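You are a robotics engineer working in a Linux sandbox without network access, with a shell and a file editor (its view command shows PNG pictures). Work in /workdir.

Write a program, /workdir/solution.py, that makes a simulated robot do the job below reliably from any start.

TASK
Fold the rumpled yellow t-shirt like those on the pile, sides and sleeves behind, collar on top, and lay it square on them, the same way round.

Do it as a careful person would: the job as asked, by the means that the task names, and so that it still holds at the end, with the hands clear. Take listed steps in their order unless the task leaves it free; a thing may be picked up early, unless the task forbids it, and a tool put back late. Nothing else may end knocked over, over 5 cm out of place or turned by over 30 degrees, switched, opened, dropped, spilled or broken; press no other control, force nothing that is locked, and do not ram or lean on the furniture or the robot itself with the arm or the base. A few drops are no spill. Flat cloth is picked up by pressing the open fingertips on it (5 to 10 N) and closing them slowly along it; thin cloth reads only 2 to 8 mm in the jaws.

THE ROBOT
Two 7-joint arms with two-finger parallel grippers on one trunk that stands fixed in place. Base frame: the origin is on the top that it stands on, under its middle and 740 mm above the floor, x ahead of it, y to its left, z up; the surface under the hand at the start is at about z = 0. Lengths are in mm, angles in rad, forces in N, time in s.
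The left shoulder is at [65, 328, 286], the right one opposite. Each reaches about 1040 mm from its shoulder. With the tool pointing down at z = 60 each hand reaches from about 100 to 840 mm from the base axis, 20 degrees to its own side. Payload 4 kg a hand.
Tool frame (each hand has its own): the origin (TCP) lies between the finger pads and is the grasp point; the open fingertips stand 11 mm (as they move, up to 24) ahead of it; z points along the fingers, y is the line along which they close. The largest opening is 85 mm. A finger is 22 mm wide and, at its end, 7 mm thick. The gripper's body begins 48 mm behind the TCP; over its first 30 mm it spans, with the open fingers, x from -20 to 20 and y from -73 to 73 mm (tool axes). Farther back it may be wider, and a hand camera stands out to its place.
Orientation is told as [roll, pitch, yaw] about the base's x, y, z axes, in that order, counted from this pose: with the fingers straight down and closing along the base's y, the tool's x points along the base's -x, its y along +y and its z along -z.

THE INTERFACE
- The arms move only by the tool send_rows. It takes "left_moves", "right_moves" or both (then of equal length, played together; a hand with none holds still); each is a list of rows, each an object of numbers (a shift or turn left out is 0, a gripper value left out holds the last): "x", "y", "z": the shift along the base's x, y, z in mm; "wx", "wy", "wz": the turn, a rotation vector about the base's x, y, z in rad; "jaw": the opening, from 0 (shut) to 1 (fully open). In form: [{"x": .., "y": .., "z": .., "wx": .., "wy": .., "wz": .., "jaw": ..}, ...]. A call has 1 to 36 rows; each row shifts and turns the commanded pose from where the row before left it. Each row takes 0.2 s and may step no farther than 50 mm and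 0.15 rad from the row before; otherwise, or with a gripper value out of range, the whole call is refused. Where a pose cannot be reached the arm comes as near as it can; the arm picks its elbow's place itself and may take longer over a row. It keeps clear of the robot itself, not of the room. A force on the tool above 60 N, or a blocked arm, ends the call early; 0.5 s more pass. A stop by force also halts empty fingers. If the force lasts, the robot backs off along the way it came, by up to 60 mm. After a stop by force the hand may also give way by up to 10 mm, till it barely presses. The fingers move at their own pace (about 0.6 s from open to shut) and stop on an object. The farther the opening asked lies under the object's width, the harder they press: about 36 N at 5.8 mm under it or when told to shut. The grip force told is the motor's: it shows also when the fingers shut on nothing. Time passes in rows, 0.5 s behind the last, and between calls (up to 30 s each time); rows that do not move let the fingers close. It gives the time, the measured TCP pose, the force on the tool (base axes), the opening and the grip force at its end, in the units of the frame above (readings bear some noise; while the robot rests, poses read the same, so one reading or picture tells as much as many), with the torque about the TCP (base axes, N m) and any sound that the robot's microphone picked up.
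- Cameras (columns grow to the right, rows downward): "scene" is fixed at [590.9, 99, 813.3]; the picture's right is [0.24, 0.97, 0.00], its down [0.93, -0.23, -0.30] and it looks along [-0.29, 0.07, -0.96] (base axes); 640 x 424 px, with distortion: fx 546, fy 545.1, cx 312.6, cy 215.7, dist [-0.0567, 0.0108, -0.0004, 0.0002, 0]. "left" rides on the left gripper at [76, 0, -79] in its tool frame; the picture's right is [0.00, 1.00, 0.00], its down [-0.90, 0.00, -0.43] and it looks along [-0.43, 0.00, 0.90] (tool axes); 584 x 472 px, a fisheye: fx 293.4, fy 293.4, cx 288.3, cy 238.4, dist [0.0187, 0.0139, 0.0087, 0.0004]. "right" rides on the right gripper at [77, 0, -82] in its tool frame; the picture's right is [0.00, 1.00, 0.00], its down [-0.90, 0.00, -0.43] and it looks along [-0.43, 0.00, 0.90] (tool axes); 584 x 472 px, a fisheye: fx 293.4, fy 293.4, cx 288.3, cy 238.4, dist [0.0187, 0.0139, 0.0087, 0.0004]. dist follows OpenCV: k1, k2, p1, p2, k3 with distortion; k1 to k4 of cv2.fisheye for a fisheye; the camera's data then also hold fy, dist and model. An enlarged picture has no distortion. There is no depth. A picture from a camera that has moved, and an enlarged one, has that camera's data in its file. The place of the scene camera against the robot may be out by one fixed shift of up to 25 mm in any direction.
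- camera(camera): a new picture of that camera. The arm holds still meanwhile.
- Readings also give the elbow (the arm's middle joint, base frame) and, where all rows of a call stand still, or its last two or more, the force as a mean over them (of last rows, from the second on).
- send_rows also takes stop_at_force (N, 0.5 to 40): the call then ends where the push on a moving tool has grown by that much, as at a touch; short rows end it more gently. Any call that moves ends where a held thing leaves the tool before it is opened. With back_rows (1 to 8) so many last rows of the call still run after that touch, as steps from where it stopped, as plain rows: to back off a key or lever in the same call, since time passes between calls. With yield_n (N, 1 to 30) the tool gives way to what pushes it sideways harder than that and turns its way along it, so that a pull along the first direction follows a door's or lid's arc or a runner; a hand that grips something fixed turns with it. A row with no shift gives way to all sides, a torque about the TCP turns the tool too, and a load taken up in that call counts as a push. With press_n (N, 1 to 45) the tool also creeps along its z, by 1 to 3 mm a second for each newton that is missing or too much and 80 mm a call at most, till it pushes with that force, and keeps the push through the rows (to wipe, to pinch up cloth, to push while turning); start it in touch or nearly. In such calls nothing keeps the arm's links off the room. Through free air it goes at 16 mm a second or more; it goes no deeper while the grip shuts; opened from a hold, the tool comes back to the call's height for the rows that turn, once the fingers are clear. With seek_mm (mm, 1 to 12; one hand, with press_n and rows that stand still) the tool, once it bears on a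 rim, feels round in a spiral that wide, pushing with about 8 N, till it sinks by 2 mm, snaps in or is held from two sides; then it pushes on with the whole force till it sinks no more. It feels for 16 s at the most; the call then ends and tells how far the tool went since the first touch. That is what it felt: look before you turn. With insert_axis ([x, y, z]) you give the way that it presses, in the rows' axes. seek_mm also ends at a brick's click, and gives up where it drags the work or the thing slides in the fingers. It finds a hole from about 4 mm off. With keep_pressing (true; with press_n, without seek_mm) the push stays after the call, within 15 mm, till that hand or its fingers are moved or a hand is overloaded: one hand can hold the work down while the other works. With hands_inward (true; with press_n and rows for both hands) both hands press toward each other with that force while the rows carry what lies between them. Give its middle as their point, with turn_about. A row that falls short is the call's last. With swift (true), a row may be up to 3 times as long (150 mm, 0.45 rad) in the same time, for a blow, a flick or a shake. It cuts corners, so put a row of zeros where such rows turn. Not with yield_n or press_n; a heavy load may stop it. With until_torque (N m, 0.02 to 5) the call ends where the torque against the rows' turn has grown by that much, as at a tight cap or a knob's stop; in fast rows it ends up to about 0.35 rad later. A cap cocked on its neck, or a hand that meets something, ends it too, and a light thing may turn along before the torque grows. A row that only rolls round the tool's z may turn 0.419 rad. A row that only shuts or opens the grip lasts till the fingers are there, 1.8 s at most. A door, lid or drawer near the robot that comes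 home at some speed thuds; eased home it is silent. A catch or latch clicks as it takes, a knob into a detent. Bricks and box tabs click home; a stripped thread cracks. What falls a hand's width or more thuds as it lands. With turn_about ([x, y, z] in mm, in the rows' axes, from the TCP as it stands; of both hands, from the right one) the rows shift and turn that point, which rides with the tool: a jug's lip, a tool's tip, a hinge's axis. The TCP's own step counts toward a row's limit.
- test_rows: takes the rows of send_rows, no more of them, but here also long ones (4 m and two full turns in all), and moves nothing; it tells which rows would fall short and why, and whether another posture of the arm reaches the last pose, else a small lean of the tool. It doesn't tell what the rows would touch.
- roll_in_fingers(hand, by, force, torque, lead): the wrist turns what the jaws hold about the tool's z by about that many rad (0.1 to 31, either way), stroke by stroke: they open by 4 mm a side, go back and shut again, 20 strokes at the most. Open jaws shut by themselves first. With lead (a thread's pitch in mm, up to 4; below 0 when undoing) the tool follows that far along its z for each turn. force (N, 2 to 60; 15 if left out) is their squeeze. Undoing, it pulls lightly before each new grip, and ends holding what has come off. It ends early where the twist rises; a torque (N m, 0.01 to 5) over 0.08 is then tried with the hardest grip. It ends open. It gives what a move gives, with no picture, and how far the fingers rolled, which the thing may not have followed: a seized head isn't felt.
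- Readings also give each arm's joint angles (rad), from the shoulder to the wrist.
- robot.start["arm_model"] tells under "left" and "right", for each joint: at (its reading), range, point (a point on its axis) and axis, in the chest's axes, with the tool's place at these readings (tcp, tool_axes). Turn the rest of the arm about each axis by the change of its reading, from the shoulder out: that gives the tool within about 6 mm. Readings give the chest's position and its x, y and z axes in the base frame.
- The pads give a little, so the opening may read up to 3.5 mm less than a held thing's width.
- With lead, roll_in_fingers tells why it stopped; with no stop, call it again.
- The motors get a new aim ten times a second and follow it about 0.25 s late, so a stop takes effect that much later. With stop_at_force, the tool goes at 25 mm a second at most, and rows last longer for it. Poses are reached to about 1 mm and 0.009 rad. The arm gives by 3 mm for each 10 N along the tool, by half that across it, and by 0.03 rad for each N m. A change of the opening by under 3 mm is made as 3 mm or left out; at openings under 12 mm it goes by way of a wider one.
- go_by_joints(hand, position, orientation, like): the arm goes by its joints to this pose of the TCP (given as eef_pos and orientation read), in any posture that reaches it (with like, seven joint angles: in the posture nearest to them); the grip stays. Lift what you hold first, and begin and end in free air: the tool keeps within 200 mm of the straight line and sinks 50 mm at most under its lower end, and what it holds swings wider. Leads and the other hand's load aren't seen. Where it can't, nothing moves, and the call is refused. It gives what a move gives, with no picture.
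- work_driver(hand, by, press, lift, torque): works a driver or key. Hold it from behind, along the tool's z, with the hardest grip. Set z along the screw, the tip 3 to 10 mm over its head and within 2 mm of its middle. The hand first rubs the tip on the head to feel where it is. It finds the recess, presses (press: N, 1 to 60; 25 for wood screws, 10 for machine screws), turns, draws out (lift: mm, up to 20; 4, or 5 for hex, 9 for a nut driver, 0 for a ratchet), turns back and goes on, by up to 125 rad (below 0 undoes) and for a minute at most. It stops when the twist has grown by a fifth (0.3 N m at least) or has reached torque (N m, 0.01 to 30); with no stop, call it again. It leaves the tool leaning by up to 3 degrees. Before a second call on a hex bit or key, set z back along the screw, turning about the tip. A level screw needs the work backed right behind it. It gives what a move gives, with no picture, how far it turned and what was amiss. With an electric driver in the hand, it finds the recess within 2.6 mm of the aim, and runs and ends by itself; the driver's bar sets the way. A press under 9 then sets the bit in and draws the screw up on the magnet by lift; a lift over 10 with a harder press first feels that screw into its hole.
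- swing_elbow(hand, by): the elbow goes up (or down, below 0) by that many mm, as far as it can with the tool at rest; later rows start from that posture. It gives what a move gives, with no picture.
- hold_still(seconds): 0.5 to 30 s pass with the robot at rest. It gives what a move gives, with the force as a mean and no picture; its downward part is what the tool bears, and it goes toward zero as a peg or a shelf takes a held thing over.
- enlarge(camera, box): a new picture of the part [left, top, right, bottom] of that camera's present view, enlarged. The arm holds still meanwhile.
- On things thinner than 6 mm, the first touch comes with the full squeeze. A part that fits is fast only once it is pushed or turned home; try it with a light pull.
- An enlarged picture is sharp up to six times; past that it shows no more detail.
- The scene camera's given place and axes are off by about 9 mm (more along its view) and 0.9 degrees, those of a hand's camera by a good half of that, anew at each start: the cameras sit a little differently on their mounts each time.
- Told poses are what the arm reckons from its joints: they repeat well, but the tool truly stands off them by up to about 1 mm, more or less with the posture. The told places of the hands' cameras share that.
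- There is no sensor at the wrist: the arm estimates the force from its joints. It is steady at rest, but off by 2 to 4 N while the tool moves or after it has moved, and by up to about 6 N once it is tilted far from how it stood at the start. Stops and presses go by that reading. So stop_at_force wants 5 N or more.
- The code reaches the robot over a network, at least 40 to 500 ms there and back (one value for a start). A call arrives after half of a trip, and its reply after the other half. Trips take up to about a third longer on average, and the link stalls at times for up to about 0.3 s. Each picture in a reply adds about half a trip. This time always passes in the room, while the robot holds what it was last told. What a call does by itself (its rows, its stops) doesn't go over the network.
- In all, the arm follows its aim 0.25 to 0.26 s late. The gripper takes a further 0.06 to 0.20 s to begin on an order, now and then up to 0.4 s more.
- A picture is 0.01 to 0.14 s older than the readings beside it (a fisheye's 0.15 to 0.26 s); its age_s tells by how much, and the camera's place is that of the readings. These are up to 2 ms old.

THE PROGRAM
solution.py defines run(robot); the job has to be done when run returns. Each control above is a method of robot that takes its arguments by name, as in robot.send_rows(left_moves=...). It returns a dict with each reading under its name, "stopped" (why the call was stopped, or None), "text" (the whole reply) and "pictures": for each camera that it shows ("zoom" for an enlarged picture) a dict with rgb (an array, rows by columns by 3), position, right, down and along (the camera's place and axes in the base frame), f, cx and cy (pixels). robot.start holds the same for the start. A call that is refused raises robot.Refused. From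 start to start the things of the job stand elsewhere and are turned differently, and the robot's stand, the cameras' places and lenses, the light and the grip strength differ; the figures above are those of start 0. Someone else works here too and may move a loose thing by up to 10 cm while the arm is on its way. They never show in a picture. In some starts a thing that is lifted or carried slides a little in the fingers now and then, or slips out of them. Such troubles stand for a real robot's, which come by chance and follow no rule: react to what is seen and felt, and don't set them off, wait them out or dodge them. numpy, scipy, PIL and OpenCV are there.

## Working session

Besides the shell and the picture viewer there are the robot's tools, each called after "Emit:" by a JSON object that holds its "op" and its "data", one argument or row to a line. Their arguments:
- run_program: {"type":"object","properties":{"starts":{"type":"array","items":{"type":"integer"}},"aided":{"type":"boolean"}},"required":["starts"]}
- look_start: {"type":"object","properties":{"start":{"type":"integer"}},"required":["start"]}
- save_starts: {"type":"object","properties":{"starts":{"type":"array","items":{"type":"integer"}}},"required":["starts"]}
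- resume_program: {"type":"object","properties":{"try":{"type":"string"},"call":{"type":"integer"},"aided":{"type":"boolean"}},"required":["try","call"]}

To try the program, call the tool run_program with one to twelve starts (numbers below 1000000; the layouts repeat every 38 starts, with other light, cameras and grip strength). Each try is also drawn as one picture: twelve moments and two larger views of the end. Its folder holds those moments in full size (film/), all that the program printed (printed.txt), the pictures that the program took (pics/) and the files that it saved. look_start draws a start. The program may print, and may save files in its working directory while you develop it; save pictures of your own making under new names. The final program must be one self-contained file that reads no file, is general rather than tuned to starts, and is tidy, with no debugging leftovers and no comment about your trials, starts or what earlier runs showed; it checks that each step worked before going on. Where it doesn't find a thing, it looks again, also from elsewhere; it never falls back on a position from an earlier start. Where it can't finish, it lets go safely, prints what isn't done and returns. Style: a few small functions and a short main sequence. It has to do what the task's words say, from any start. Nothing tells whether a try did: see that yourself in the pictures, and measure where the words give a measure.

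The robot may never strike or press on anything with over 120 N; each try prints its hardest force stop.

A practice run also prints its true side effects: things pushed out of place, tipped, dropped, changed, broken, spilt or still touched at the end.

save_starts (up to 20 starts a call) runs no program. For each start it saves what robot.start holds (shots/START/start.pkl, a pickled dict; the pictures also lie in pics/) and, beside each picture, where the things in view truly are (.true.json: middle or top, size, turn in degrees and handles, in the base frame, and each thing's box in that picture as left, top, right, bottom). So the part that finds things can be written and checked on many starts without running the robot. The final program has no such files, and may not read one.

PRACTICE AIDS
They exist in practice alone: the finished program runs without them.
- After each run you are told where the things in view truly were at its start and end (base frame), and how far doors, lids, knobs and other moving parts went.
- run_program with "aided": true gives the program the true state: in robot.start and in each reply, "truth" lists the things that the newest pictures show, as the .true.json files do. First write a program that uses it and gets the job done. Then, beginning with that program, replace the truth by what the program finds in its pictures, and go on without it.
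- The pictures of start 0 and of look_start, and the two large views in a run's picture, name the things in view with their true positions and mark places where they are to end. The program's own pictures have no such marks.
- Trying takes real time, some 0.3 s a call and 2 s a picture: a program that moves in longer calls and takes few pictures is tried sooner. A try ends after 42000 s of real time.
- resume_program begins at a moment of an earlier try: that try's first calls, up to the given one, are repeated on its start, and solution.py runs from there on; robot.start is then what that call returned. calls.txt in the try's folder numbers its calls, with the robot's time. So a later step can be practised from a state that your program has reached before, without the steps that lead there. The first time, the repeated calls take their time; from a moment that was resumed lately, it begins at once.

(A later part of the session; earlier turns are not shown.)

View /workdir/tmp/v.png

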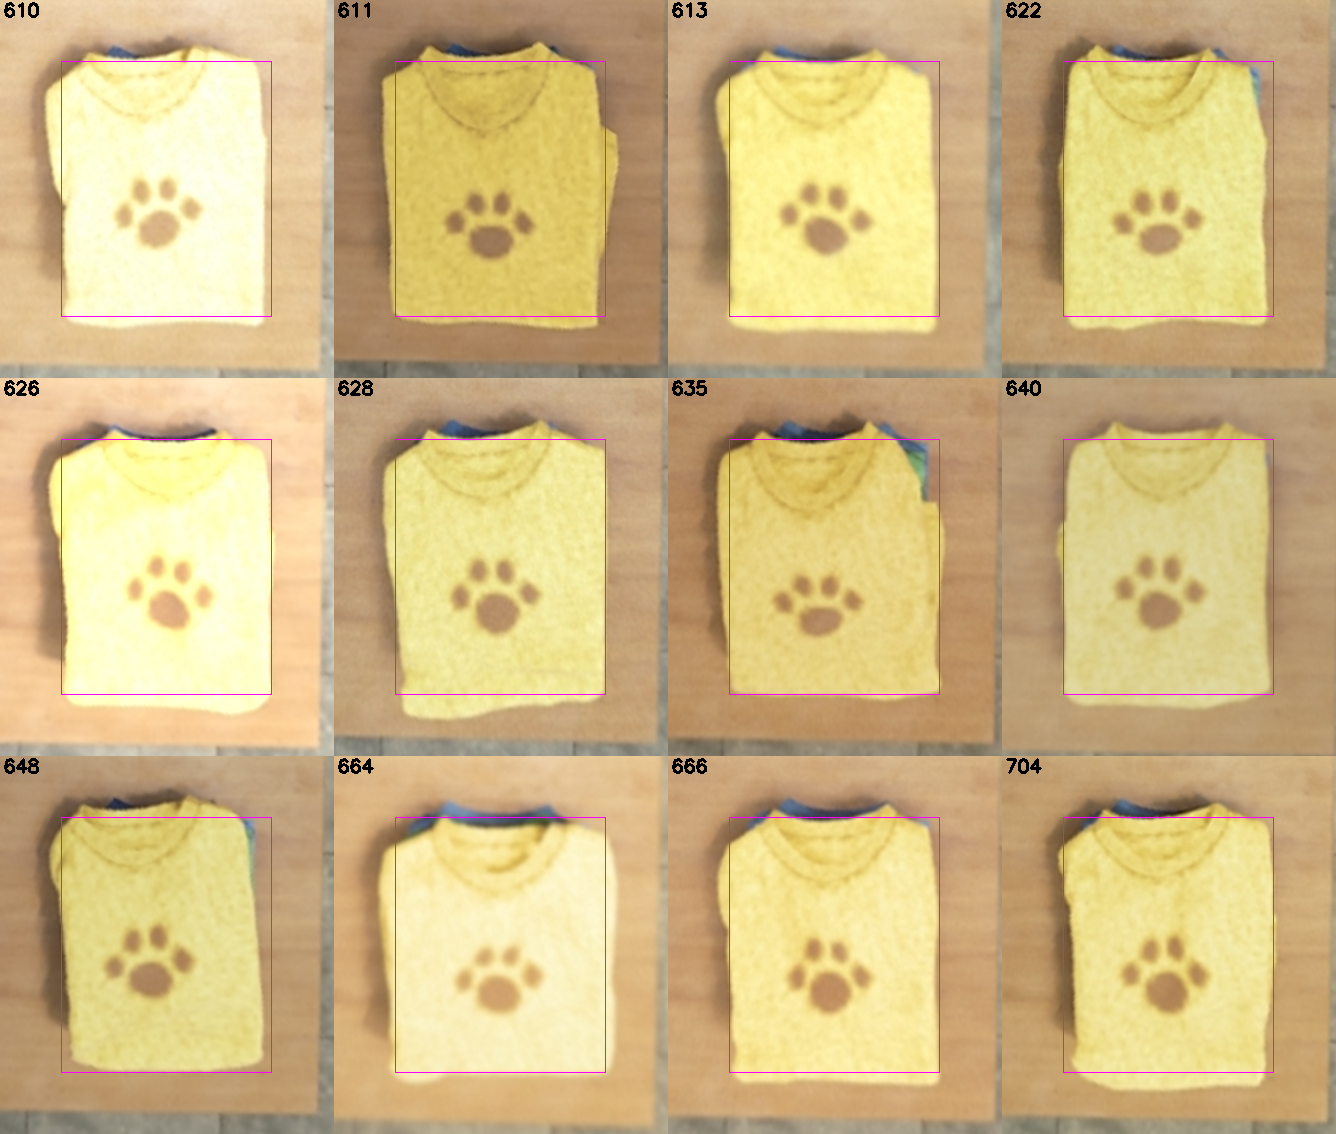

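```bash
cd /workdir; cat tmp/judge.py; ls runs | tail -15; ls runs/055_start626 runs/055_start626/film
```

```text
# judge.py RUN : the stacked shirt against the pile's true rectangle, from the program's own pictures
import sys; from rg import *
from multiprocessing import Pool
def true_pile(s):
    for n in range(s%38,340,38):
        for f in glob.glob(f'/workdir/shots/{n}/pics/*.true.json'):
            d=json.load(open(f))
            for t in (d if isinstance(d,list) else next(v for v in d.values() if isinstance(v,list))):
                if 'green' in t['name']: return t
def one(run):
    M=NEW; s=int(run.split('start')[1]); P=load(run); k=next(i for i in range(len(P)) if P[i]['hand']==P[i+1]['hand']=='left')
    E=M.camera_errors([full(M,p) for p in P[k:k+4]]+[p for i in range(k+4,k+12,2) for p in two(M,P,i)])
    t=true_pile(s); p=M.Pile.__new__(M.Pile); p.width,p.long=189,229
    if t: p.middle=np.array(t['centre'][:2]); p.up=M.toward(np.radians(next(v for k,v in t.items() if k in('yaw','turn','turned','yaw_deg'))+90.))
    elif s%38==12: p.middle=np.array([823.,205]); p.up=M.toward(np.radians(136.))
    else: p.middle=np.array([{13:877.,24:977.}[s%38],-187]); p.up=M.toward(np.radians(91.))
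    pics=two(M,P,len(P)-2,E=E); sh=M.Shirt.__new__(M.Shirt); sh.pics=pics; sh.mask=M.shirt_patch(pics,np.array([46,66]),p.distance(M.GRID)<100); sh.outline=M.outline(sh.mask); sh.place=np.r_[p.middle,M.heading(p.up)]
    sides=np.median([sh.edges(l) for l in range(-70,61,10)],0); ends=np.array([np.median([sh.ends(y)[0] for y in(-60,0,60)]),sh.rim[:,0].max()])
    b=types.SimpleNamespace(pile=types.SimpleNamespace(top=42),arms=types.SimpleNamespace(table=p.distance(M.GRID)<100))
    txt='%d L%d size %3.0f x %3.0f | edges off: sides %3.0f %3.0f fold %3.0f collar %3.0f | worst point outside %3.0f | loose %2.0f'%(s,s%38,np.ptp(sides),np.ptp(ends),*(sides-[-94.5,94.5]),*(ends-[-114.5,114.5]),p.distance(sh.outline).max(),M.sticking_out(b,sh))
    g=np.stack(np.meshgrid(np.arange(170,-170,-.9),np.arange(150,-150,-.9),indexing='ij'),-1); W=np.dstack([sh.point(g),np.full(g.shape[:2],62)])
    pic=min(pics,key=lambda q:M.length(q['position'][:2]-p.middle)); im=cv2.remap(pic['rgb'],*M.project(pic,W),cv2.INTER_CUBIC)[...,::-1].copy()
    cv2.rectangle(im,(int((150-94.5)/.9),int((170-114.5)/.9)),(int((150+94.5)/.9),int((170+114.5)/.9)),(255,0,255),1); cv2.putText(im,str(s),(3,16),0,.6,(0,0,0),2)
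    return txt,im
exec(''.join(open('/workdir/dev/'+f).read() for f in('p4_plan.py','p5_steps.py')),NEW.__dict__)
runs=sorted((d.split('/')[-1] for d in glob.glob(f'/workdir/runs/{sys.argv[1]}_start*')),key=lambda d:int(d.split('start')[1]))
with Pool(2) as pool: R=pool.map(one,runs)
print(*[r[0] for r in R],sep='\n'); sheet([r[1] for r in R],4)
053_start88
053_start96
054_start438
055_start610
055_start611
055_start613
055_start622
055_start626
055_start628
055_start635
055_start640
055_start648
055_start664
055_start666
055_start704
runs/055_start626:
calls.txt
film
film.png
pics
printed.txt
solution.py

runs/055_start626/film:
00_0s.png
01_19s.png
02_51s.png
03_70s.png
04_95s.png
05_130s.png
06_162s.png
07_203s.png
08_253s.png
09_296s.png
10_367s.png
11_422s.png
```

View /workdir/runs/055_start626/film.png

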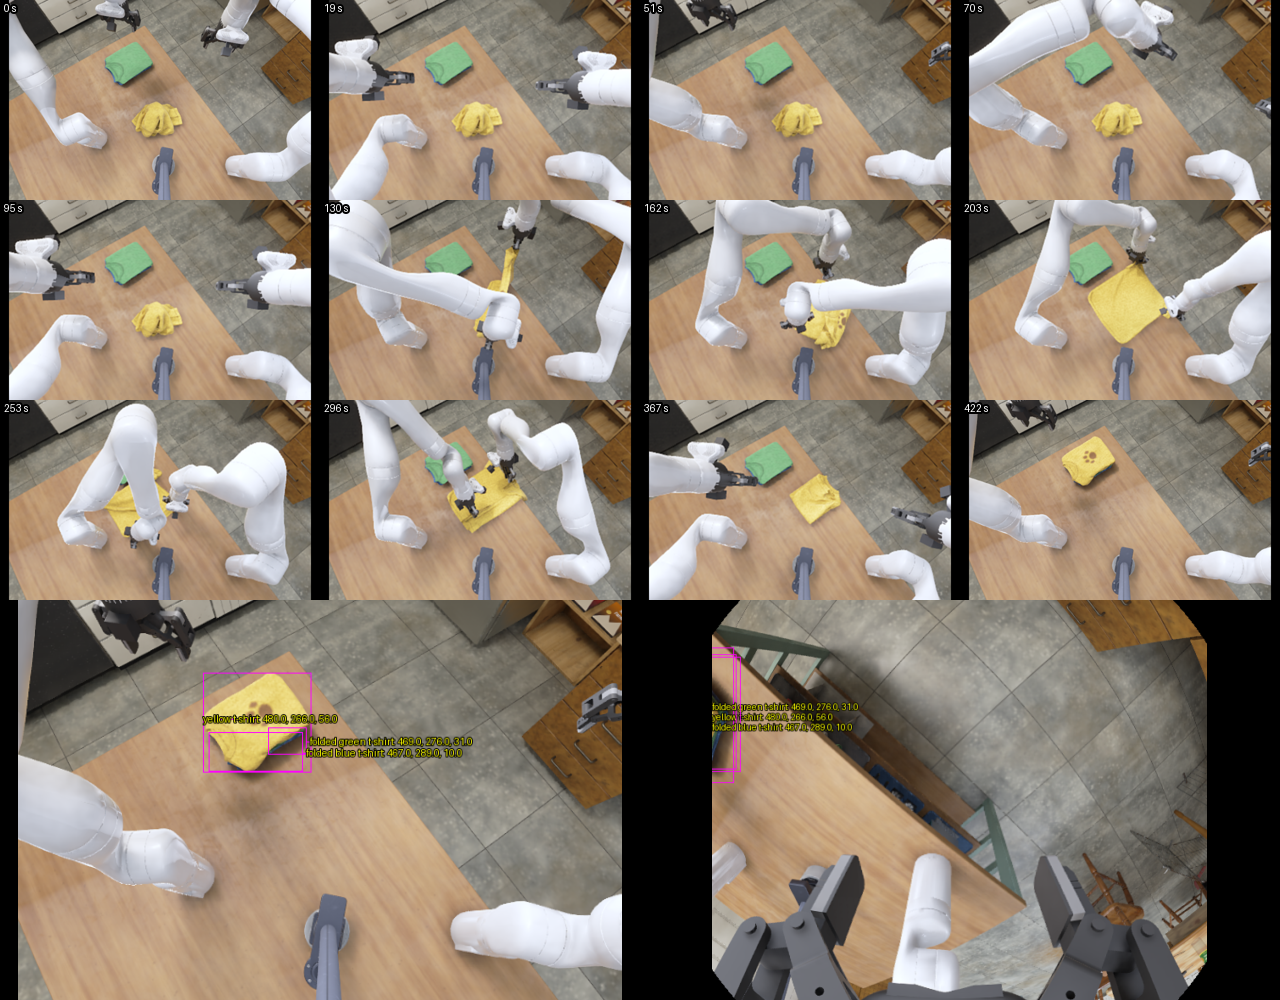

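View /workdir/runs/055_start628/film.png

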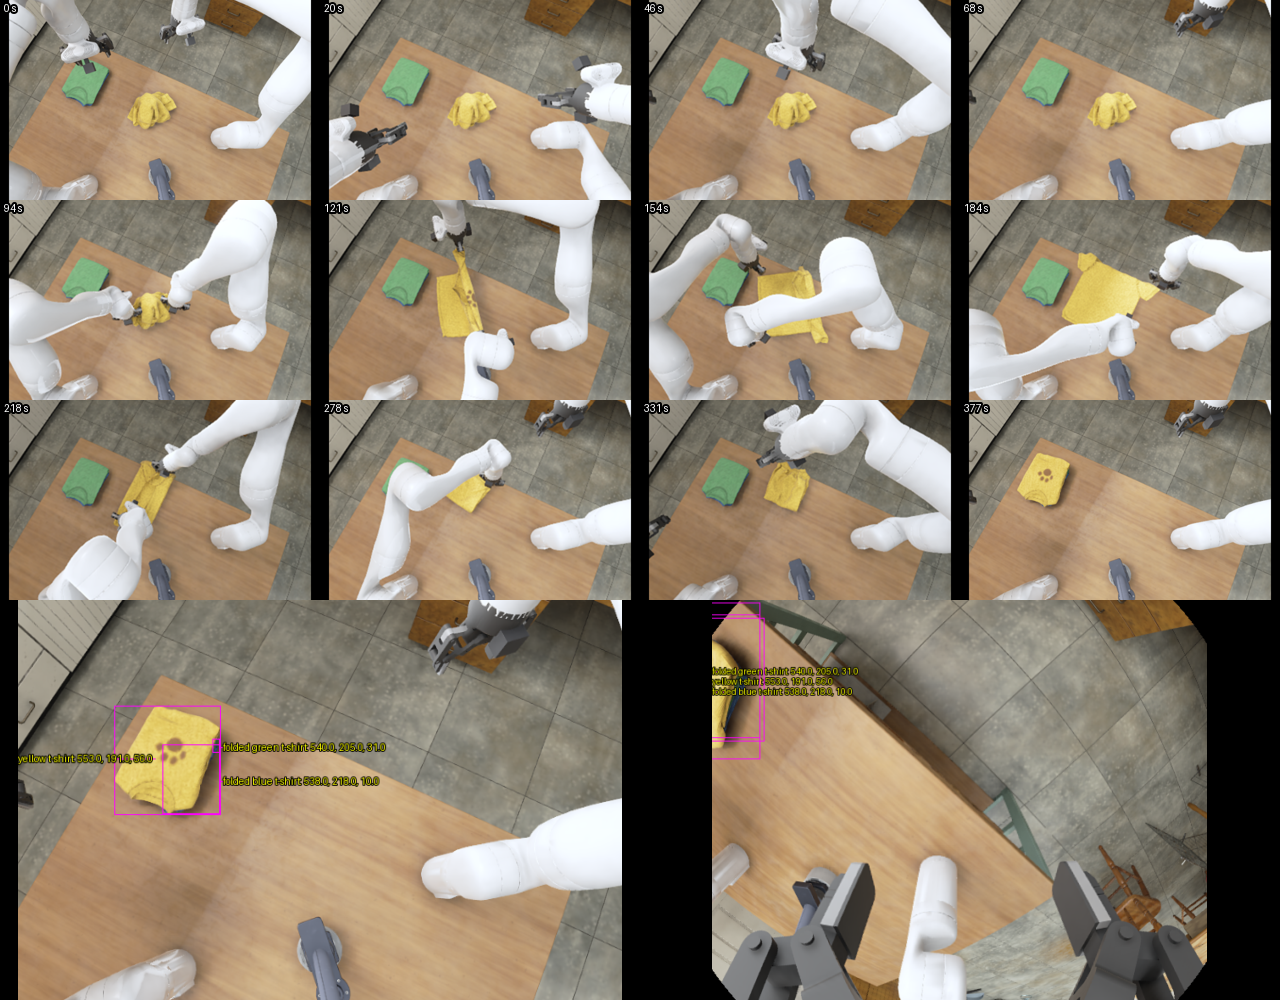

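```bash
cd /workdir; cat dev/p5_steps.py
```

```text
# ---------------------------------------------------------------- handling cloth

def pinch(bench, paths, outs, jaw=0.55, steady=False, thickness=1.0):
    """Press the open fingers on the cloth's edge and close them. When steady, the inner finger stays put."""
    arms = bench.arms

    def opened(share, lift=0):
        aims = {}
        for (hand, path), out in zip(paths.items(), outs):
            closing = left_of(toward(path[0, 3]))
            slide = steady * 42 * jaw * share * closing * np.sign(closing @ out)
            aims[hand] = path[0] + [*slide, lift + bench.floor(path[0, :2]), 0, 0, 0, jaw * share]
        return aims
    arms.straighten()
    if not (arms.travel(opened(1, 100)) and arms.move(opened(1))):
        raise Missed('the hands did not get to the cloth')
    arms.move(*map(opened, [1] * 5 + list(np.linspace(1, 0, 12 if steady else 5)[1:])), press_n=7)
    if arms.now['stopped'] or not all(arms.holds(hand, thickness) for hand in paths):
        raise Missed('a pinch missed the cloth')


def check_hold(arms, hands):
    if not all(map(arms.holds, hands)):
        raise Trouble('the cloth slipped from the fingers')


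def follow(arms, paths, step=46):
    """Take the held cloth along the paths, leaving out a station that an arm can't get to."""
    stations = [dict(zip(paths, aims)) for aims in zip(*paths.values())][1:]
    while stations and not arms.move(*stations, step=step) and not arms.now['stopped']:
        gaps = [sum(length(aim[:3] - arms.at(h)[:3]) for h, aim in station.items()) for station in stations]
        stations = stations[np.argmin(gaps) + 1:]
    check_hold(arms, paths)
    if arms.now['stopped']:
        raise Trouble(arms.now['stopped'])


def let_go(arms, hands, stroke=None):
    """Open the fingers a little, draw them out backward or by a stroke that smooths the cloth, and lift them."""
    back = {h: 40 * arms.turn(h).apply([0, 0, 1]) if stroke is None else stroke for h in hands if arms.jaw[h] < 1}
    if back:
        arms.move(*({h: arms.at(h, share * back[h], jaw=0.33) for h in back} for share in (0, 1)))
        arms.move({h: arms.at(h, [0, 15 * arms.arm[h].side, 90]) for h in back})


def put_down(bench):
    """Let go after trouble. Cloth that hangs from a hand is first laid on the table, away from its edges."""
    arms = bench.arms
    for hand, other in (HANDS, HANDS[::-1]):
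        if arms.holds(hand) and (arms.at(hand)[2] > 140 or bench.room(arms.at(hand)[:2]) < 0):
            let_go(arms, [other])
            start, end = (ahead(bench.site, share * bench.long)[:2] for share in (0.15, 0.5))
            arms.travel({hand: pose(start, 440, np.pi)})
            arms.move({hand: pose(end, 60, np.pi)})
    let_go(arms, HANDS)


def shift_cloth(bench, track, stroke=None, steady=False):
    """Pinch at the start of a track, follow it and let go."""
    paths = easiest(bench.arms, track)
    log('track', __import__('inspect').stack()[1].function, float(awkward(bench.arms, track)), *[f'{h}: {np.round(p[0], 2).tolist()} -> {np.round(p[-1], 2).tolist()}' for h, p in paths.items()])  #D
    pinch(bench, paths, toward(track[0, :, 3] - np.pi / 2), steady=steady)
    follow(bench.arms, paths)
    let_go(bench.arms, paths, stroke)


def frame_between(grips):
    """The frame midway between two grips, with the second on its left."""
    return np.r_[grips.mean(0), heading(grips[1] - grips[0]) - np.pi / 2]


# ---------------------------------------------------------------- spreading the shirt out

LIFTS = 12


def far_corners(bench, shirt, third=False):
    """Grips at the two corners of the outline that lie farthest apart, and their outward directions.
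    With third, the corner farthest off the line between them takes the place of the one nearer to it."""
    rim = shirt.outline
    found = corners(rim)
    found = found[(bench.room(rim[found]) > 0) & (abs(bench.pile.distance(rim[found])) > 30)]
    if len(found) < 2:
        raise Trouble('the shirt shows no corners')
    gaps = length(rim[found, None] - rim[None, found])
    pair = found[list(np.unravel_index(np.argmax(gaps), gaps.shape))]
    if third:
        other = found[np.argmax(abs((rim[found] - rim[pair[0]]) @ left_of(rim[pair[1]] - rim[pair[0]])))]
        pair[np.argmin(length(rim[pair] - rim[other]))] = other
    outs = bends(rim)[1][pair]
    return rim[pair] - BITE * outs, outs


def sleeves(bench, shirt):
    """Grips at both sleeves and their outward directions; at far corners where a sleeve can't be got at."""
    rim = shirt.rim
    free = bench.clear(shirt.outline) & (rim[:, 0] > 110)
    tips = [np.argmax(np.where(free, side * rim[:, 1] + 0.2 * rim[:, 0], -np.inf)) for side in SIDES]
    if np.ptp(rim[tips, 1]) < 1.7 * bench.half:
        return far_corners(bench, shirt)
    outs = unit(OUTWARD + bends(rim)[1][tips])
    return shirt.point(rim[tips] - BITE * outs), turned(outs, shirt.place[2])


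def hold_up(arms, span, **options):
    """Hold the shirt up in front of the robot; tells whether the hands got that far apart."""
    reached = arms.move({h: pose([450, arm.side * span / 2], 376, np.pi) for h, arm in arms.arm.items()}, **options)
    check_hold(arms, HANDS)
    return reached


def lift_taut(bench, grips, outs):
    """Lift the shirt by two grips and draw it taut between them; tells which hand took the first grip."""
    arms = bench.arms
    wide = grips.mean(0) + unit(grips - grips.mean(0)) * max(length(grips[1] - grips[0]) / 2, 130)
    paths = easiest(arms, pose([grips, grips, wide], [[PINCH_HEIGHT], [106], [106]], heading(outs) + np.pi / 2))
    log('tips', grips, outs, *paths)  #D
    pinch(bench, paths, outs, steady=True)
    follow(arms, {h: path[:2] for h, path in paths.items()})
    arms.move({h: path[2] for h, path in paths.items()}, stop_at_force=10)
    check_hold(arms, HANDS)
    if arms.span() < 200:
        raise Trouble('the hands hold too little of the shirt between them')
    hold_up(arms, arms.span())
    if hold_up(arms, max(arms.span(), 340), stop_at_force=6):
        hold_up(arms, 500, step=2.3, stop_at_force=6)
    if (h := CFG.pop('slip', None)): arms.move({h: arms.at(h, jaw=0.5)}); check_hold(arms, HANDS)  #D
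    hold_up(arms, arms.span() - 22)
    return next(iter(paths))


def open_out(bench, shirt, grips, outs, again=False, turn_over=None):
    """Lift the shirt by two grips and lay it down, toward or away from the robot, so that the hem lies free.
    When it is done again, the held ends too are kept on the table, where the hands can get at them."""
    arms, first = bench.arms, lift_taut(bench, grips, outs)

    def laying(way, place):
        track = bench.open_track(np.array([450, 0, np.pi * (1 - way)]), arms.span(), place)
        paths, cost = ways(arms, track)[way]
        return paths, cost + bench.regrip_cost(place) + again * excess(50 - bench.room(track[..., -1, :, :2]), 12).sum(-1)
    choices = range(1 + again) if turn_over is None else [int((first == 'right') != turn_over)]
    plans = [(way, bench.best_place(bench.hem_room, lambda place: laying(way, place)[1])) for way in choices]
    way, place = min(plans, key=lambda plan: laying(*plan)[1] + bench.hem_room(plan[1]))
    log('way', way, turn_over, float(arms.span()))  #D
    follow(arms, laying(way, place)[0])
    let_go(arms, HANDS)
    shirt.see(ahead(place, 0.35 * bench.long)[:2])


def take_off(bench, shirt):
    """Lift the shirt off the pile by its shoulders, so that it falls open, and lay it on the table."""
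    pile = bench.pile
    start = np.r_[pile.middle + pile.up * 0.3 * pile.long, heading(pile.up)]
    run = 0.5 * bench.long

    def tracks(place):
        lay = shirt_lay(0.92 * bench.long, run, 0, 40)
        return [carrying(OUTWARD * 68, ONWARD, ahead(start, 0, turn), ahead(place, run), lay) for turn in (0, np.pi)]
    place = bench.best_place(bench.hem_room, lambda place: np.minimum(*(awkward(bench.arms, t) for t in tracks(place))))
    best = min(tracks(place), key=lambda track: awkward(bench.arms, track))
    log('takeoff', float(awkward(bench.arms, best)), float(awkward(bench.arms, best[1:])))  #D
    if awkward(bench.arms, best[1:]) > TOO_AWKWARD:
        raise OutOfReach('it lies there too far off to be taken back')
    shift_cloth(bench, best)
    shirt.see(place[:2])


def lay_out(bench, shirt):
    """Take the hem's corners and lay the shirt at the site; tells whether the hands can do that from here."""
    bench.check_pile(shirt)
    arms, rim = bench.arms, shirt.rim
    tips = rim[[np.argmax(np.where(rim[:, 0] < 100, side * rim[:, 1] - rim[:, 0], -np.inf)) for side in SIDES]]
    grips = shirt.point(tips - NIP * unit(OUTWARD - ONWARD))
    track = bench.hem_track(frame_between(grips), bench.site, length(grips[1] - grips[0]) + 4)
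    log('hemcost', float(awkward(arms, track)))  #D
    if awkward(arms, track) > awkward(arms, bench.hem_track(bench.site, bench.site)) + 25:
        return False
    shift_cloth(bench, track)
    shirt.see(ahead(bench.site, 0.45 * bench.long)[:2])
    return True


def shoulders(bench, shirt):
    """How far from the hem the shoulders lie; it is reckoned where they hang over the table's edge."""
    if bench.room(shirt.point([[shirt.ends(y)[1], y] for y in (-55, 55)])).max() < 12:
        return 1.03 * bench.long
    return shirt.rim[:, 0].max()


def square_hem(bench, shirt, give):
    """Whether an end of the shirt lies square and, to within that share, as wide as the hem should be."""
    fill = shirt.find_hem(2 * bench.half, bench.room)
    return fill > 0.88 and abs(np.ptp(shirt.edges(90)) / (2 * bench.half) - 1) < give


def flatten(bench, shirt):
    """Lay the shirt out by its hem, if that lies free; tells whether it then lies flat at the site."""
    for _ in range(2):
        if not (square_hem(bench, shirt, 0.12) and lay_out(bench, shirt)):
            break
        if square_hem(bench, shirt, 0.06) and shoulders(bench, shirt) > 0.95 * bench.long:
            return True
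    return False


def spread(bench, shirt):
    """Get the shirt to lie flat and face down at the site, changing the grips where the same ones don't help."""
    for attempt in range(LIFTS):
        try:
            if attempt == CFG.get('scramble'): open_out(bench, shirt, *far_corners(bench, shirt, True)); continue  #D
            if bench.pile.distance(shirt.middle) < -30:
                take_off(bench, shirt)
            elif flatten(bench, shirt):
                if not shirt.shows_print():
                    return
                open_out(bench, shirt, *sleeves(bench, shirt), turn_over=True)
            elif shirt.find_hem(2 * bench.half, bench.room) > 0.86 and attempt % 4 < 3:
                open_out(bench, shirt, *sleeves(bench, shirt), again=True, turn_over=False)
            else:
                open_out(bench, shirt, *far_corners(bench, shirt, attempt > 0 and attempt % 2 == 0), again=attempt > 0)
        except Trouble as why:
            log('TROUBLE', why)  #D
            put_down(bench)
            shirt.see()
    raise Trouble('the shirt does not come to lie flat')


# ---------------------------------------------------------------- folding and stacking

BODY = np.arange(40.0, 221, 20)  # distances from the hem at which the shirt's sides are measured
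MOST_TILT = 1.17                 # of fingers that stroke over cloth without dragging it


def edge_grip(bench, shirt, side, line, upper, slope):
    """A grip on the upper or lower half, in the shirt's frame, where it lies beyond a line; and its outward direction."""
    along, beyond = shirt.rim[:, 0], side * shirt.rim[:, 1] - line
    free = bench.clear(shirt.outline) & (beyond > 11) & (along > 28)
    free &= along > 0.5 * bench.long if upper else along < 0.45 * bench.long
    if not free.any():
        return None
    best = np.argmax(np.where(free, beyond + slope * along * (beyond[free].max() > BITE), -np.inf))
    out = unit([0, side] + upper * bends(shirt.rim)[1][best])
    return shirt.rim[best] - min(BITE - 3, beyond[best] + 6) * out, out


def fold(bench, shirt, grips, ends, outs, land, stroke, pull=0.0):
    """Fold the cloth from grips over to ends, both in the shirt's frame, and stroke on over it by a length and a rise.
    With a pull, a higher arch first draws the shirt back by that much."""
    track = folding(grips, ends, outs, land)
    if pull:
        track[0, :, 0] += pull
        track[2, :, 0] -= 15
        track[2, :, 2] = length(ends - grips) / 2
        track, shirt.place = np.delete(track, 1, 0), ahead(shirt.place, -pull)
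    onward = turned(unit((ends - grips).sum(0)), shirt.place[2])
    shift_cloth(bench, placed(track, shirt.place), steady=True, stroke=np.r_[stroke[0] * onward, stroke[1]])


def fold_side(bench, shirt, side, levels=BODY):
    """Fold one side with its sleeve on to the back, and tuck in what still sticks out."""
    line, other = bench.pile.width / 2 + 2, int(side < 0)
    before = np.array([shirt.edges(level)[other] for level in levels])
    for _ in range(3):
        edge = np.clip(np.median([side * shirt.edges(level)[1 - other] for level in levels]), line, line + 8)
        found = [g for upper in (False, True) if (g := edge_grip(bench, shirt, side, edge, upper, 0.5 * upper - 0.2))]
        if not found:
            return
        grips, outs = np.array(found).swapaxes(0, 1)
        crease = line - np.interp(grips[:, 0] / bench.long, [0.1, 0.7], [3, 0])
        ends = np.column_stack([grips[:, 0], side * np.minimum(2 * crease - side * grips[:, 1], side * grips[:, 1] - 25)])
        land = np.where((grips[:, 0] < 0.45 * bench.long) & (levels is BODY), 10, 20)
        log('side', side, grips, ends)  #D
        try:
            fold(bench, shirt, grips, ends, outs, land, (36, 16))
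        except Trouble as why:
            log('TROUBLE', why)  #D
            let_go(bench.arms, HANDS)
        shirt.see()
        shirt.align(levels, [shirt.edges(level)[other] for level in levels] - before)
        log('edges', [shirt.edges(v).round().tolist() for v in (15, 60, 120, 200, 270, 330, 380)], shirt.ends(0), shirt.rim[:, 1].min(), shirt.rim[:, 1].max())  #D


def centre(bench, shirt):
    """Set the frame's x on the flat shirt's middle line, through the body and, where it shows, the neck."""
    shirt.align(BODY, [shirt.edges(level).mean() for level in BODY])
    rim = shirt.rim
    if shoulders(bench, shirt) == rim[:, 0].max():
        neck = rim[[np.argmax(np.where(abs(rim[:, 1] - 55 * side) < 40, rim[:, 0], 0)) for side in SIDES]].mean(0)
        log('neck', neck)  #D
        shirt.align([*BODY, *[neck[0]] * 5], [*0 * BODY, *[neck[1]] * 5])


def fold_sides(bench, shirt):
    """Fold both sides in, so that the shirt is as wide as the pile."""
    centre(bench, shirt)
    log('flat', shirt.place * [1, 1, 57.3], shirt.edges(120), shirt.ends(0), shirt.rim[:, 0].max())  #D
    for side in SIDES:
        fold_side(bench, shirt, side)
    too_wide = np.ptp([shirt.edges(level) for level in BODY], axis=1) - bench.pile.width
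    if too_wide.max() > 35 or too_wide[-1] < -25:
        raise Trouble('the sides did not fold to the width of the pile')


def fold_half(bench, shirt):
    """Fold the hem up to the shoulders, so that the shirt is as long as the pile; what hangs off the table is pulled up."""
    levels = np.linspace(40, min(shirt.ends(0)[1] - 50, 340), 12)
    shirt.align(levels, np.clip([shirt.edges(level) for level in levels], -110, 110).mean(1))
    across = SIDES * (bench.pile.width / 2 - INSET)
    grips = np.array([[shirt.ends(y)[0] + BITE, y] for y in across])
    top = shoulders(bench, shirt)
    crease = top - bench.pile.long
    pull = 0
    while pull < 200 and bench.room(shirt.point([[top - 12 - pull, y] for y in across])).min() <= 0:
        pull += 10
    ends = np.column_stack([[2 * crease - BITE - 28] * 2, across])
    log('half', shirt.place * [1, 1, 57.3], grips, ends, float(pull))  #D
    fold(bench, shirt, grips, ends, -ONWARD, 26, (50, 10), pull)
    shirt.see(shirt.point([crease + bench.pile.long / 2, 0]), 10)
    shirt.place = ahead(shirt.place, shirt.ends(0)[0])


def tidy(bench, shirt):
    """Tuck in what sticks out at the packet's sides; a packet of even width may only have shifted."""
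    edges = np.array([shirt.edges(level) for level in 0.75 * BODY])
    log('packet', shirt.place * [1, 1, 57.3], shirt.rim.min(0), shirt.rim.max(0), edges.T.round())  #D
    if np.ptp(edges, axis=1).max() < bench.pile.width + 22:
        shirt.align(0.75 * BODY, edges.mean(1))
    log('packet', shirt.place * [1, 1, 57.3], shirt.rim.min(0), shirt.rim.max(0), [shirt.ends(v).round().tolist() for v in (-70, 0, 70)])  #D
    for side in SIDES:
        fold_side(bench, shirt, side, BODY / 2)
    if np.any(abs(np.ptp(shirt.rim, axis=0) - [bench.pile.long, bench.pile.width + 10]) > 35):
        raise Trouble('the shirt did not fold to the size of the pile')


def packet_paths(bench, track):
    """The hands' paths for the packet's track. They allow for cloth landing off to where the fingers lean,
    keep to the packet's nearer side for a far pile, and lean from the start so as not to twist the cloth."""
    up, across = bench.pile.up, toward(track[:, 0, 3])
    aside = np.mean([path[-1, 4:6] @ across[-1] for path in easiest(bench.arms, track).values()])
    far = np.interp(abs(aside), [0.8, 1.1], [0, 1])
    track[..., :2] -= 16 * far * np.sign(aside) * across[:, None]
    track[4:, :, :2] -= 11 * aside * across[-1] + 6 * far * up
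    paths = easiest(bench.arms, track)
    for path in paths.values():
        early = 0.6 * np.clip(path[-1, 4:6] @ across[-1], -0.8, 0.8)
        path[:4, 4:6] += early * across[:4]
        path[0, 2] += 8 * abs(early)
        path[-2:, :2] += 16 * (1 - far) * (0.5 - path[-1, 4:6] @ up) * up
    log('track stack', float(aside), *[f'{h}: {np.round(p[0], 2).tolist()} -> {np.round(p[-1], 2).tolist()}' for h, p in paths.items()])  #D
    return parted(bench.arms, paths)


def lay_packet(bench, paths):
    """Lay the held packet down. A hand that would lie too flat to stroke it lets go first, as far on as it gets."""
    arms, stroke = bench.arms, np.r_[-45 * bench.pile.up, 8]
    for hand, other in (HANDS, HANDS[::-1]):
        arm = arms.arm[hand]
        if length(arm.within_reach(paths[hand][-1] + pose(stroke[:2], stroke[2]))[4:6]) > MOST_TILT:
            fine = {h: np.vstack([path[:-3], np.linspace(path[-3], path[-2], 11), path[-1]]) for h, path in paths.items()}
            last = np.flatnonzero(arm.gets_to(fine[hand]))[-1]
            follow(arms, {h: path[:last + 1] for h, path in fine.items()}, step=30)
            let_go(arms, [hand])
            paths = {other: fine[other][last:]}
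            stroke[:2] += 25 * unit(fine[other][-1, :2] - fine[hand][-1, :2])
            break
    follow(arms, paths, step=30)
    let_go(arms, paths, stroke)


def stack(bench, shirt):
    """Take the packet by its fold and lay it face up on the pile."""
    bench.check_pile(shirt)
    on_pile = bench.pile.distance(shirt.middle) < 0
    across = np.arange(-60, 61, 15)
    slope, crease = np.polyfit(across, [shirt.ends(y)[0] for y in across], 1)
    long = bench.pile.long if on_pile else shirt.rim[:, 0].max() - crease
    right, left = np.median([shirt.edges(crease + share * long) for share in (0.15, 0.3, 0.45, 0.6, 0.75)], 0)
    start = np.r_[shirt.point([crease, (right + left) / 2]), shirt.place[2] - np.arctan(slope) / 2]
    paths = packet_paths(bench, bench.packet_track(start, (long, left - right), on_pile))
    log('carry', float(slope), long, left - right)  #D
    if not all(bench.arms.arm[hand].gets_to(path)[-1 if on_pile else -4] for hand, path in paths.items()):
        raise OutOfReach('it is folded, but the pile is too far off')
    pinch(bench, paths, ONWARD, jaw=0.5, thickness=3)
    lay_packet(bench, paths)


def sticking_out(bench, shirt):
    """How far a loose part juts from the sides of the stacked shirt."""
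    rim = shirt.local(outline(shirt_patch(shirt.pics, bench.pile.top + 8, bench.arms.table)))
    reaches = [side * rim[(side * rim[:, 1] > 50) & (abs(rim[:, 0]) < 90), 1] for side in SIDES]
    return max(reach.max() - np.percentile(reach, 60) if len(reach) else np.inf for reach in reaches)


def inspect(bench, shirt):
    """Check that the stacked shirt is neat; tells by how much its worst edge is off the pile's."""
    pile = bench.pile
    shirt.see(pile.middle, pile.top + np.array([4, 26]))
    shirt.place = np.r_[pile.middle, heading(pile.up)]
    sides = np.median([shirt.edges(level) for level in range(-70, 61, 10)], 0)
    ends = np.array([np.median([shirt.ends(y)[0] for y in (-60, 0, 60)]), shirt.rim[:, 0].max()])
    fill = area(shirt.mask) / np.prod(cv2.minAreaRect(shirt.rim.astype('f4'))[1])
    log('end', sides, ends, 'loose', float(sticking_out(bench, shirt)), 'fill', float(fill)); truth('end', bench.arms.seen)  #D
    end_pictures(bench.arms, pile)  #D
    around = bench.arms.table & (abs(pile.distance(GRID) - 100) < 65)
    if area(pile_patch(shirt.pics, pile.top / 2, around)) > 2000:
        raise Trouble('the pile has been moved from under the shirt')
    if abs(np.ptp(sides) - pile.width) > 28 or sticking_out(bench, shirt) > 18 or fill < 0.83:
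        raise Trouble('the shirt on the pile is not neat')
    return max(*abs(sides - SIDES * pile.width / 2), *abs(ends - SIDES * pile.long / 2))


# ---------------------------------------------------------------- the job

ROUNDS = 3


def persist(step, bench, shirt):
    """Do a step; after a pinch that missed, look again and repeat it."""
    for _ in range(2):
        with suppress(Missed):
            return step(bench, shirt)
        log('MISSED')  #D
        let_go(bench.arms, HANDS)
        shirt.see(z=4 + bench.floor(shirt.middle))
    step(bench, shirt)


def fold_and_stack(bench, shirt):
    """The whole job, from however the shirt lies."""
    shirt.see()
    spread(bench, shirt)
    fold_sides(bench, shirt)
    persist(fold_half, bench, shirt)
    tidy(bench, shirt)
    for _ in range(3):
        persist(stack, bench, shirt)
        if inspect(bench, shirt) < 24:
            return
    raise Trouble('the shirt does not lie square on the pile')


def survey(arms):
    """Find the shirt, the pile and the table's edges."""
    arms.camera_error = dict.fromkeys(HANDS, np.zeros(6))
    shirt = Shirt(arms)
    turned_pics = [pic for hand in HANDS for pic in look_turned(arms, hand, shirt.middle)]
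    pics = [pic for spot in SURVEY for pic in look(arms, spot)]
    arms.camera_error = camera_errors(turned_pics + pics)
    pics = [corrected(pic, arms.camera_error[pic['hand']]) for pic in pics]
    room = table_room(pics, arms.posts)
    arms.table = room > 0
    seen = pile_patch(pics, 30, arms.table)
    bench = Bench(arms, room, Pile(arms, GRID[seen].mean(0) if seen.any() else SURVEY[0]))
    show_bench(bench, pics)  #D
    return bench, shirt


def run(robot):
    configure(robot)  #D
    if 'resume' in CFG: return resumed(robot)  #D
    arms = Arms(robot)
    arms.unwind()
    bench = None
    for _ in range(ROUNDS):
        try:
            if not bench:
                bench, shirt = survey(arms)
            fold_and_stack(bench, shirt)
            arms.travel({})
            return
        except (Trouble, robot.Refused) as why:
            log('TROUBLE', why)  #D
            trouble = why
            if bench:
                put_down(bench)
        except OutOfReach as why:
            trouble = why
            break
        except Exception:  #D
            return log('CRASH', __import__('traceback').format_exc())  #D
    arms.travel({})
    print(f'Not done: the shirt does not lie neatly folded on the pile ({trouble}).')
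```

```bash
cd /workdir; ls runs/055_start626/pics | tail -12; cat tmp/rg.py; cut -c1-150 runs/055_start626/calls.txt | head -20; cat tmp/shear.py
```

```text
183_left.json
183_left.png
184_right.json
184_right.png
186_left.json
186_left.png
187_right.json
187_right.png
204_left.json
204_left.png
205_right.json
205_right.png
# regression of the shirt's patch: old code against new, with optional extra gain
import sys,glob,json,re,types,pickle,numpy as np,cv2,time
def mod(d):
    m=types.ModuleType('m'); exec(''.join(open(d+'/'+f).read() for f in ('p1_vision.py','p0_debug.py','p2_motion.py','p3_look.py')),m.__dict__); m.log=lambda *a:None; return m
OLD,NEW=mod('/workdir/tmp/dev_034'),mod('/workdir/dev')
def load(run):
    out=[]
    for f in sorted(glob.glob(f'/workdir/runs/{run}/pics/*.json')):
        if f.endswith(('left.json','right.json')) and '/000_' not in f:
            p={k:np.array(v) if isinstance(v,list) else v for k,v in json.load(open(f)).items()}
            p['file']=f; p['hand']=f.split('_')[-1][:-5]; out.append(p)
    return out
ST=pickle.load(open('/workdir/shots/0/start.pkl','rb')); ARM={h:NEW.Arm(ST,h) for h in NEW.HANDS}; POSTS=np.array([[0,0],ARM['left'].foot,ARM['right'].foot])
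def aim(p):
    z=.9*p['along']-.43*p['down']; x=-.43*p['along']-.9*p['down']; t=p['position']-76*x+103*z
    return NEW.pose(t[:2],t[2],0,NEW.unit(z[:2])*np.arccos(min(1,-z[2])))
def full(M,p,other=None,gain=1,E=None):
    p=dict(p); p['rgb']=np.clip(cv2.imread(p['file'][:-4]+'png')[...,::-1]*float(gain),0,255).astype('u1'); p['labels']=M.label(p); links=[[[0,0,0],[0,0,600]]]
    for h,arm in ARM.items():
        a=aim(p) if h==p['hand'] else aim(other) if other else NEW.pose(arm.foot*[1,1.15]+[330,0],376)
        j=[[*arm.foot,0],arm.shoulder,*arm.elbow_and_wrist(a)]; links+=zip(j,j[1:]+[a[:3]]*(h!=p['hand']))
    pts=np.vstack([np.linspace(a,b,12) for a,b in links])
    for u,v,far in zip(*M.project(p,pts),M.length(pts-p['position'])):
        if u!=-99: cv2.circle(p['labels'],(int(u),int(v)),int(p['f']*62/far),0,-1)
    return M.corrected(p,E[p['hand']]) if E else p
def two(M,P,i,gain=(1,1),E=None): return [full(M,P[i],P[i+1],gain[0],E),full(M,P[i+1],P[i],gain[1],E)]
def setup(run):
    P=load(run); k=next(i for i in range(len(P)) if P[i]['hand']==P[i+1]['hand']=='left')
    e=np.array(eval(re.findall(r'^calib \d+ (\[.*?\])',open(f'/workdir/runs/{run}/log.txt').read(),re.M)[0])); return P,k,dict(zip(NEW.HANDS,e.reshape(2,6)))
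no=lambda p:int(p['file'].split('/')[-1][:3])
def pairs(P,k): return [i for i in range(k,len(P)-1) if P[i]['hand']=='left' and P[i+1]['hand']=='right' and no(P[i+1])-no(P[i])==1]
def spot_of(P,i): return np.mean([aim(p)[:2]+450*NEW.pointing(aim(p))[:2] for p in P[i:i+2]],0)
def tile(p,masks,text,z=4):
    im=NEW.from_above(p,p['rgb'],z,1)[...,::-1].copy()
    for m,c in zip(masks,[(255,0,0),(0,0,255)]): cv2.drawContours(im,cv2.findContours(m.astype('u1'),0,1)[0],-1,c,1)
    c=np.argwhere(masks[0]|masks[-1]).mean(0).astype(int) if (masks[0]|masks[-1]).any() else [330,400]
    im=np.pad(im,((150,150),(150,150),(0,0)))[c[0]:c[0]+300,c[1]:c[1]+300][::-1,::-1].copy(); cv2.putText(im,text,(2,12),0,.42,(0,0,0),1); return im
def sheet(ims,n,f='v.png'):
    ims=ims+[ims[0]*0]*(-len(ims)%n); cv2.imwrite(f,np.vstack([np.hstack(ims[i:i+n]) for i in range(0,len(ims),n)]))
def gap(a,b):
    from scipy import ndimage as nd
    return 2*max(nd.distance_transform_edt(~a)[b].max(initial=0),nd.distance_transform_edt(~b)[a].max(initial=0))
if __name__=='__main__':
    target=eval(sys.argv[1]); ims=[]
    for run in sys.argv[2:]:
        P,k,E=setup(run); ref=two(OLD,P,k+4); gain=[max(1,t/np.median(p['rgb'][...,0][p['labels']==OLD.WOOD])) if t else 1 for p,t in zip(ref,target)]
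        ro=OLD.table_room([p for i in range(k+4,k+12,2) for p in two(OLD,P,i,E=E)],POSTS); rn=NEW.table_room([p for i in range(k+4,k+12,2) for p in two(NEW,P,i,gain,E)],POSTS); out=[]
        for i in pairs(P,k+12)[:12]:
            a=OLD.patch(two(OLD,P,i,E=E),OLD.YELLOW,4)
            if a.sum()<1000 or NEW.length(NEW.GRID[a].mean(0)-spot_of(P,i))>210: continue
            pics=two(NEW,P,i,gain,E); b=NEW.shirt_patch(pics,4,rn>0); out.append(round(gap(a,b)))
            if out[-1]>10: ims.append(tile(pics[0],[a,b],f'{run} {i} {out[-1]}'))
        print(run,np.round(gain,2),'table',round(gap(ro>0,rn>0)),out,flush=True)
    if ims: sheet(ims[:24],6)
1 6.9 s go_by_joints
2 14.2 s go_by_joints
3 16.4 s send_rows
4 16.5 s camera
5 16.6 s camera
6 19.5 s send_rows
7 19.6 s camera
8 19.7 s camera
9 26.3 s send_rows
10 26.4 s camera
11 33.1 s send_rows
12 33.2 s camera
13 37.7 s send_rows
14 37.8 s camera
15 44.8 s send_rows
16 44.9 s camera
17 50.7 s send_rows
18 51.5 s go_by_joints
19 52.7 s go_by_joints
20 54.9 s send_rows
import sys,re,glob,numpy as np
rows=[]
for run in sys.argv[1:]:
  for d in glob.glob(f'/workdir/runs/{run}_start*'):
    L=open(d+'/log.txt').read(); s=int(d.split('start')[1])
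    if '\ncarry' not in L or 'TRUE end' not in L: continue
    pat=r'TRUE \S+ name=yellow t-shirt centre=(\[.*?\]) corners=(\[\[.*?\]\]) top_z=\S+ own_corners=(\[\[.*?\]\]) lies_open=\S+ neck=(\[.*?\])'
    before=L[:L.index('\ncarry')]; after=L[L.index('TRUE end'):]
    if 'TRUE' not in before[before.rindex('\nhalf'):]: continue
    pk=eval(re.findall(r'^packet (\[.*?\])',before,re.M)[-1])
    if len(pk)<3: continue
    a=pk[2]/57.3; l0=np.array([-np.sin(a),np.cos(a)])
    c,k,own,n=(np.array(eval(x)) for x in re.findall(pat,before)[-1])
    f0=lambda v:-(v[...,:2]-pk[:2])@l0
    b=(f0(own[:2].mean(0)),f0(n),f0(c))
    p=re.findall(r'^pile (\[.*?\]) \S+ \S+ (\S+) (\S+)',before,re.M)[-1]; a=np.radians(float(p[2])); l1=np.array([-np.sin(a),np.cos(a)])
    c,k,own,n=(np.array(eval(x)) for x in re.findall(pat,after)[0]); f1=lambda v:(v[...,:2]-eval(p[0]))@l1
    e=(f1(own[:2].mean(0)),f1(n),f1(c)); ts=re.findall(r'^track stack (\S+)',L,re.M)[0]; cr=re.findall(r'^carry (.*)',L,re.M)[0]
    rows.append((s%38,f'{run} {s:4d} L{s%38:2d} table hem %4.0f neck %4.0f mid %4.0f | pile hem %4.0f neck %4.0f mid %4.0f | shear %4.0f -> %4.0f'%(*b,*e,b[1]-b[0],e[1]-e[0])+f' | aside {ts} carry {cr}'))
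print(*[r[1] for r in sorted(rows)],sep='\n')
```

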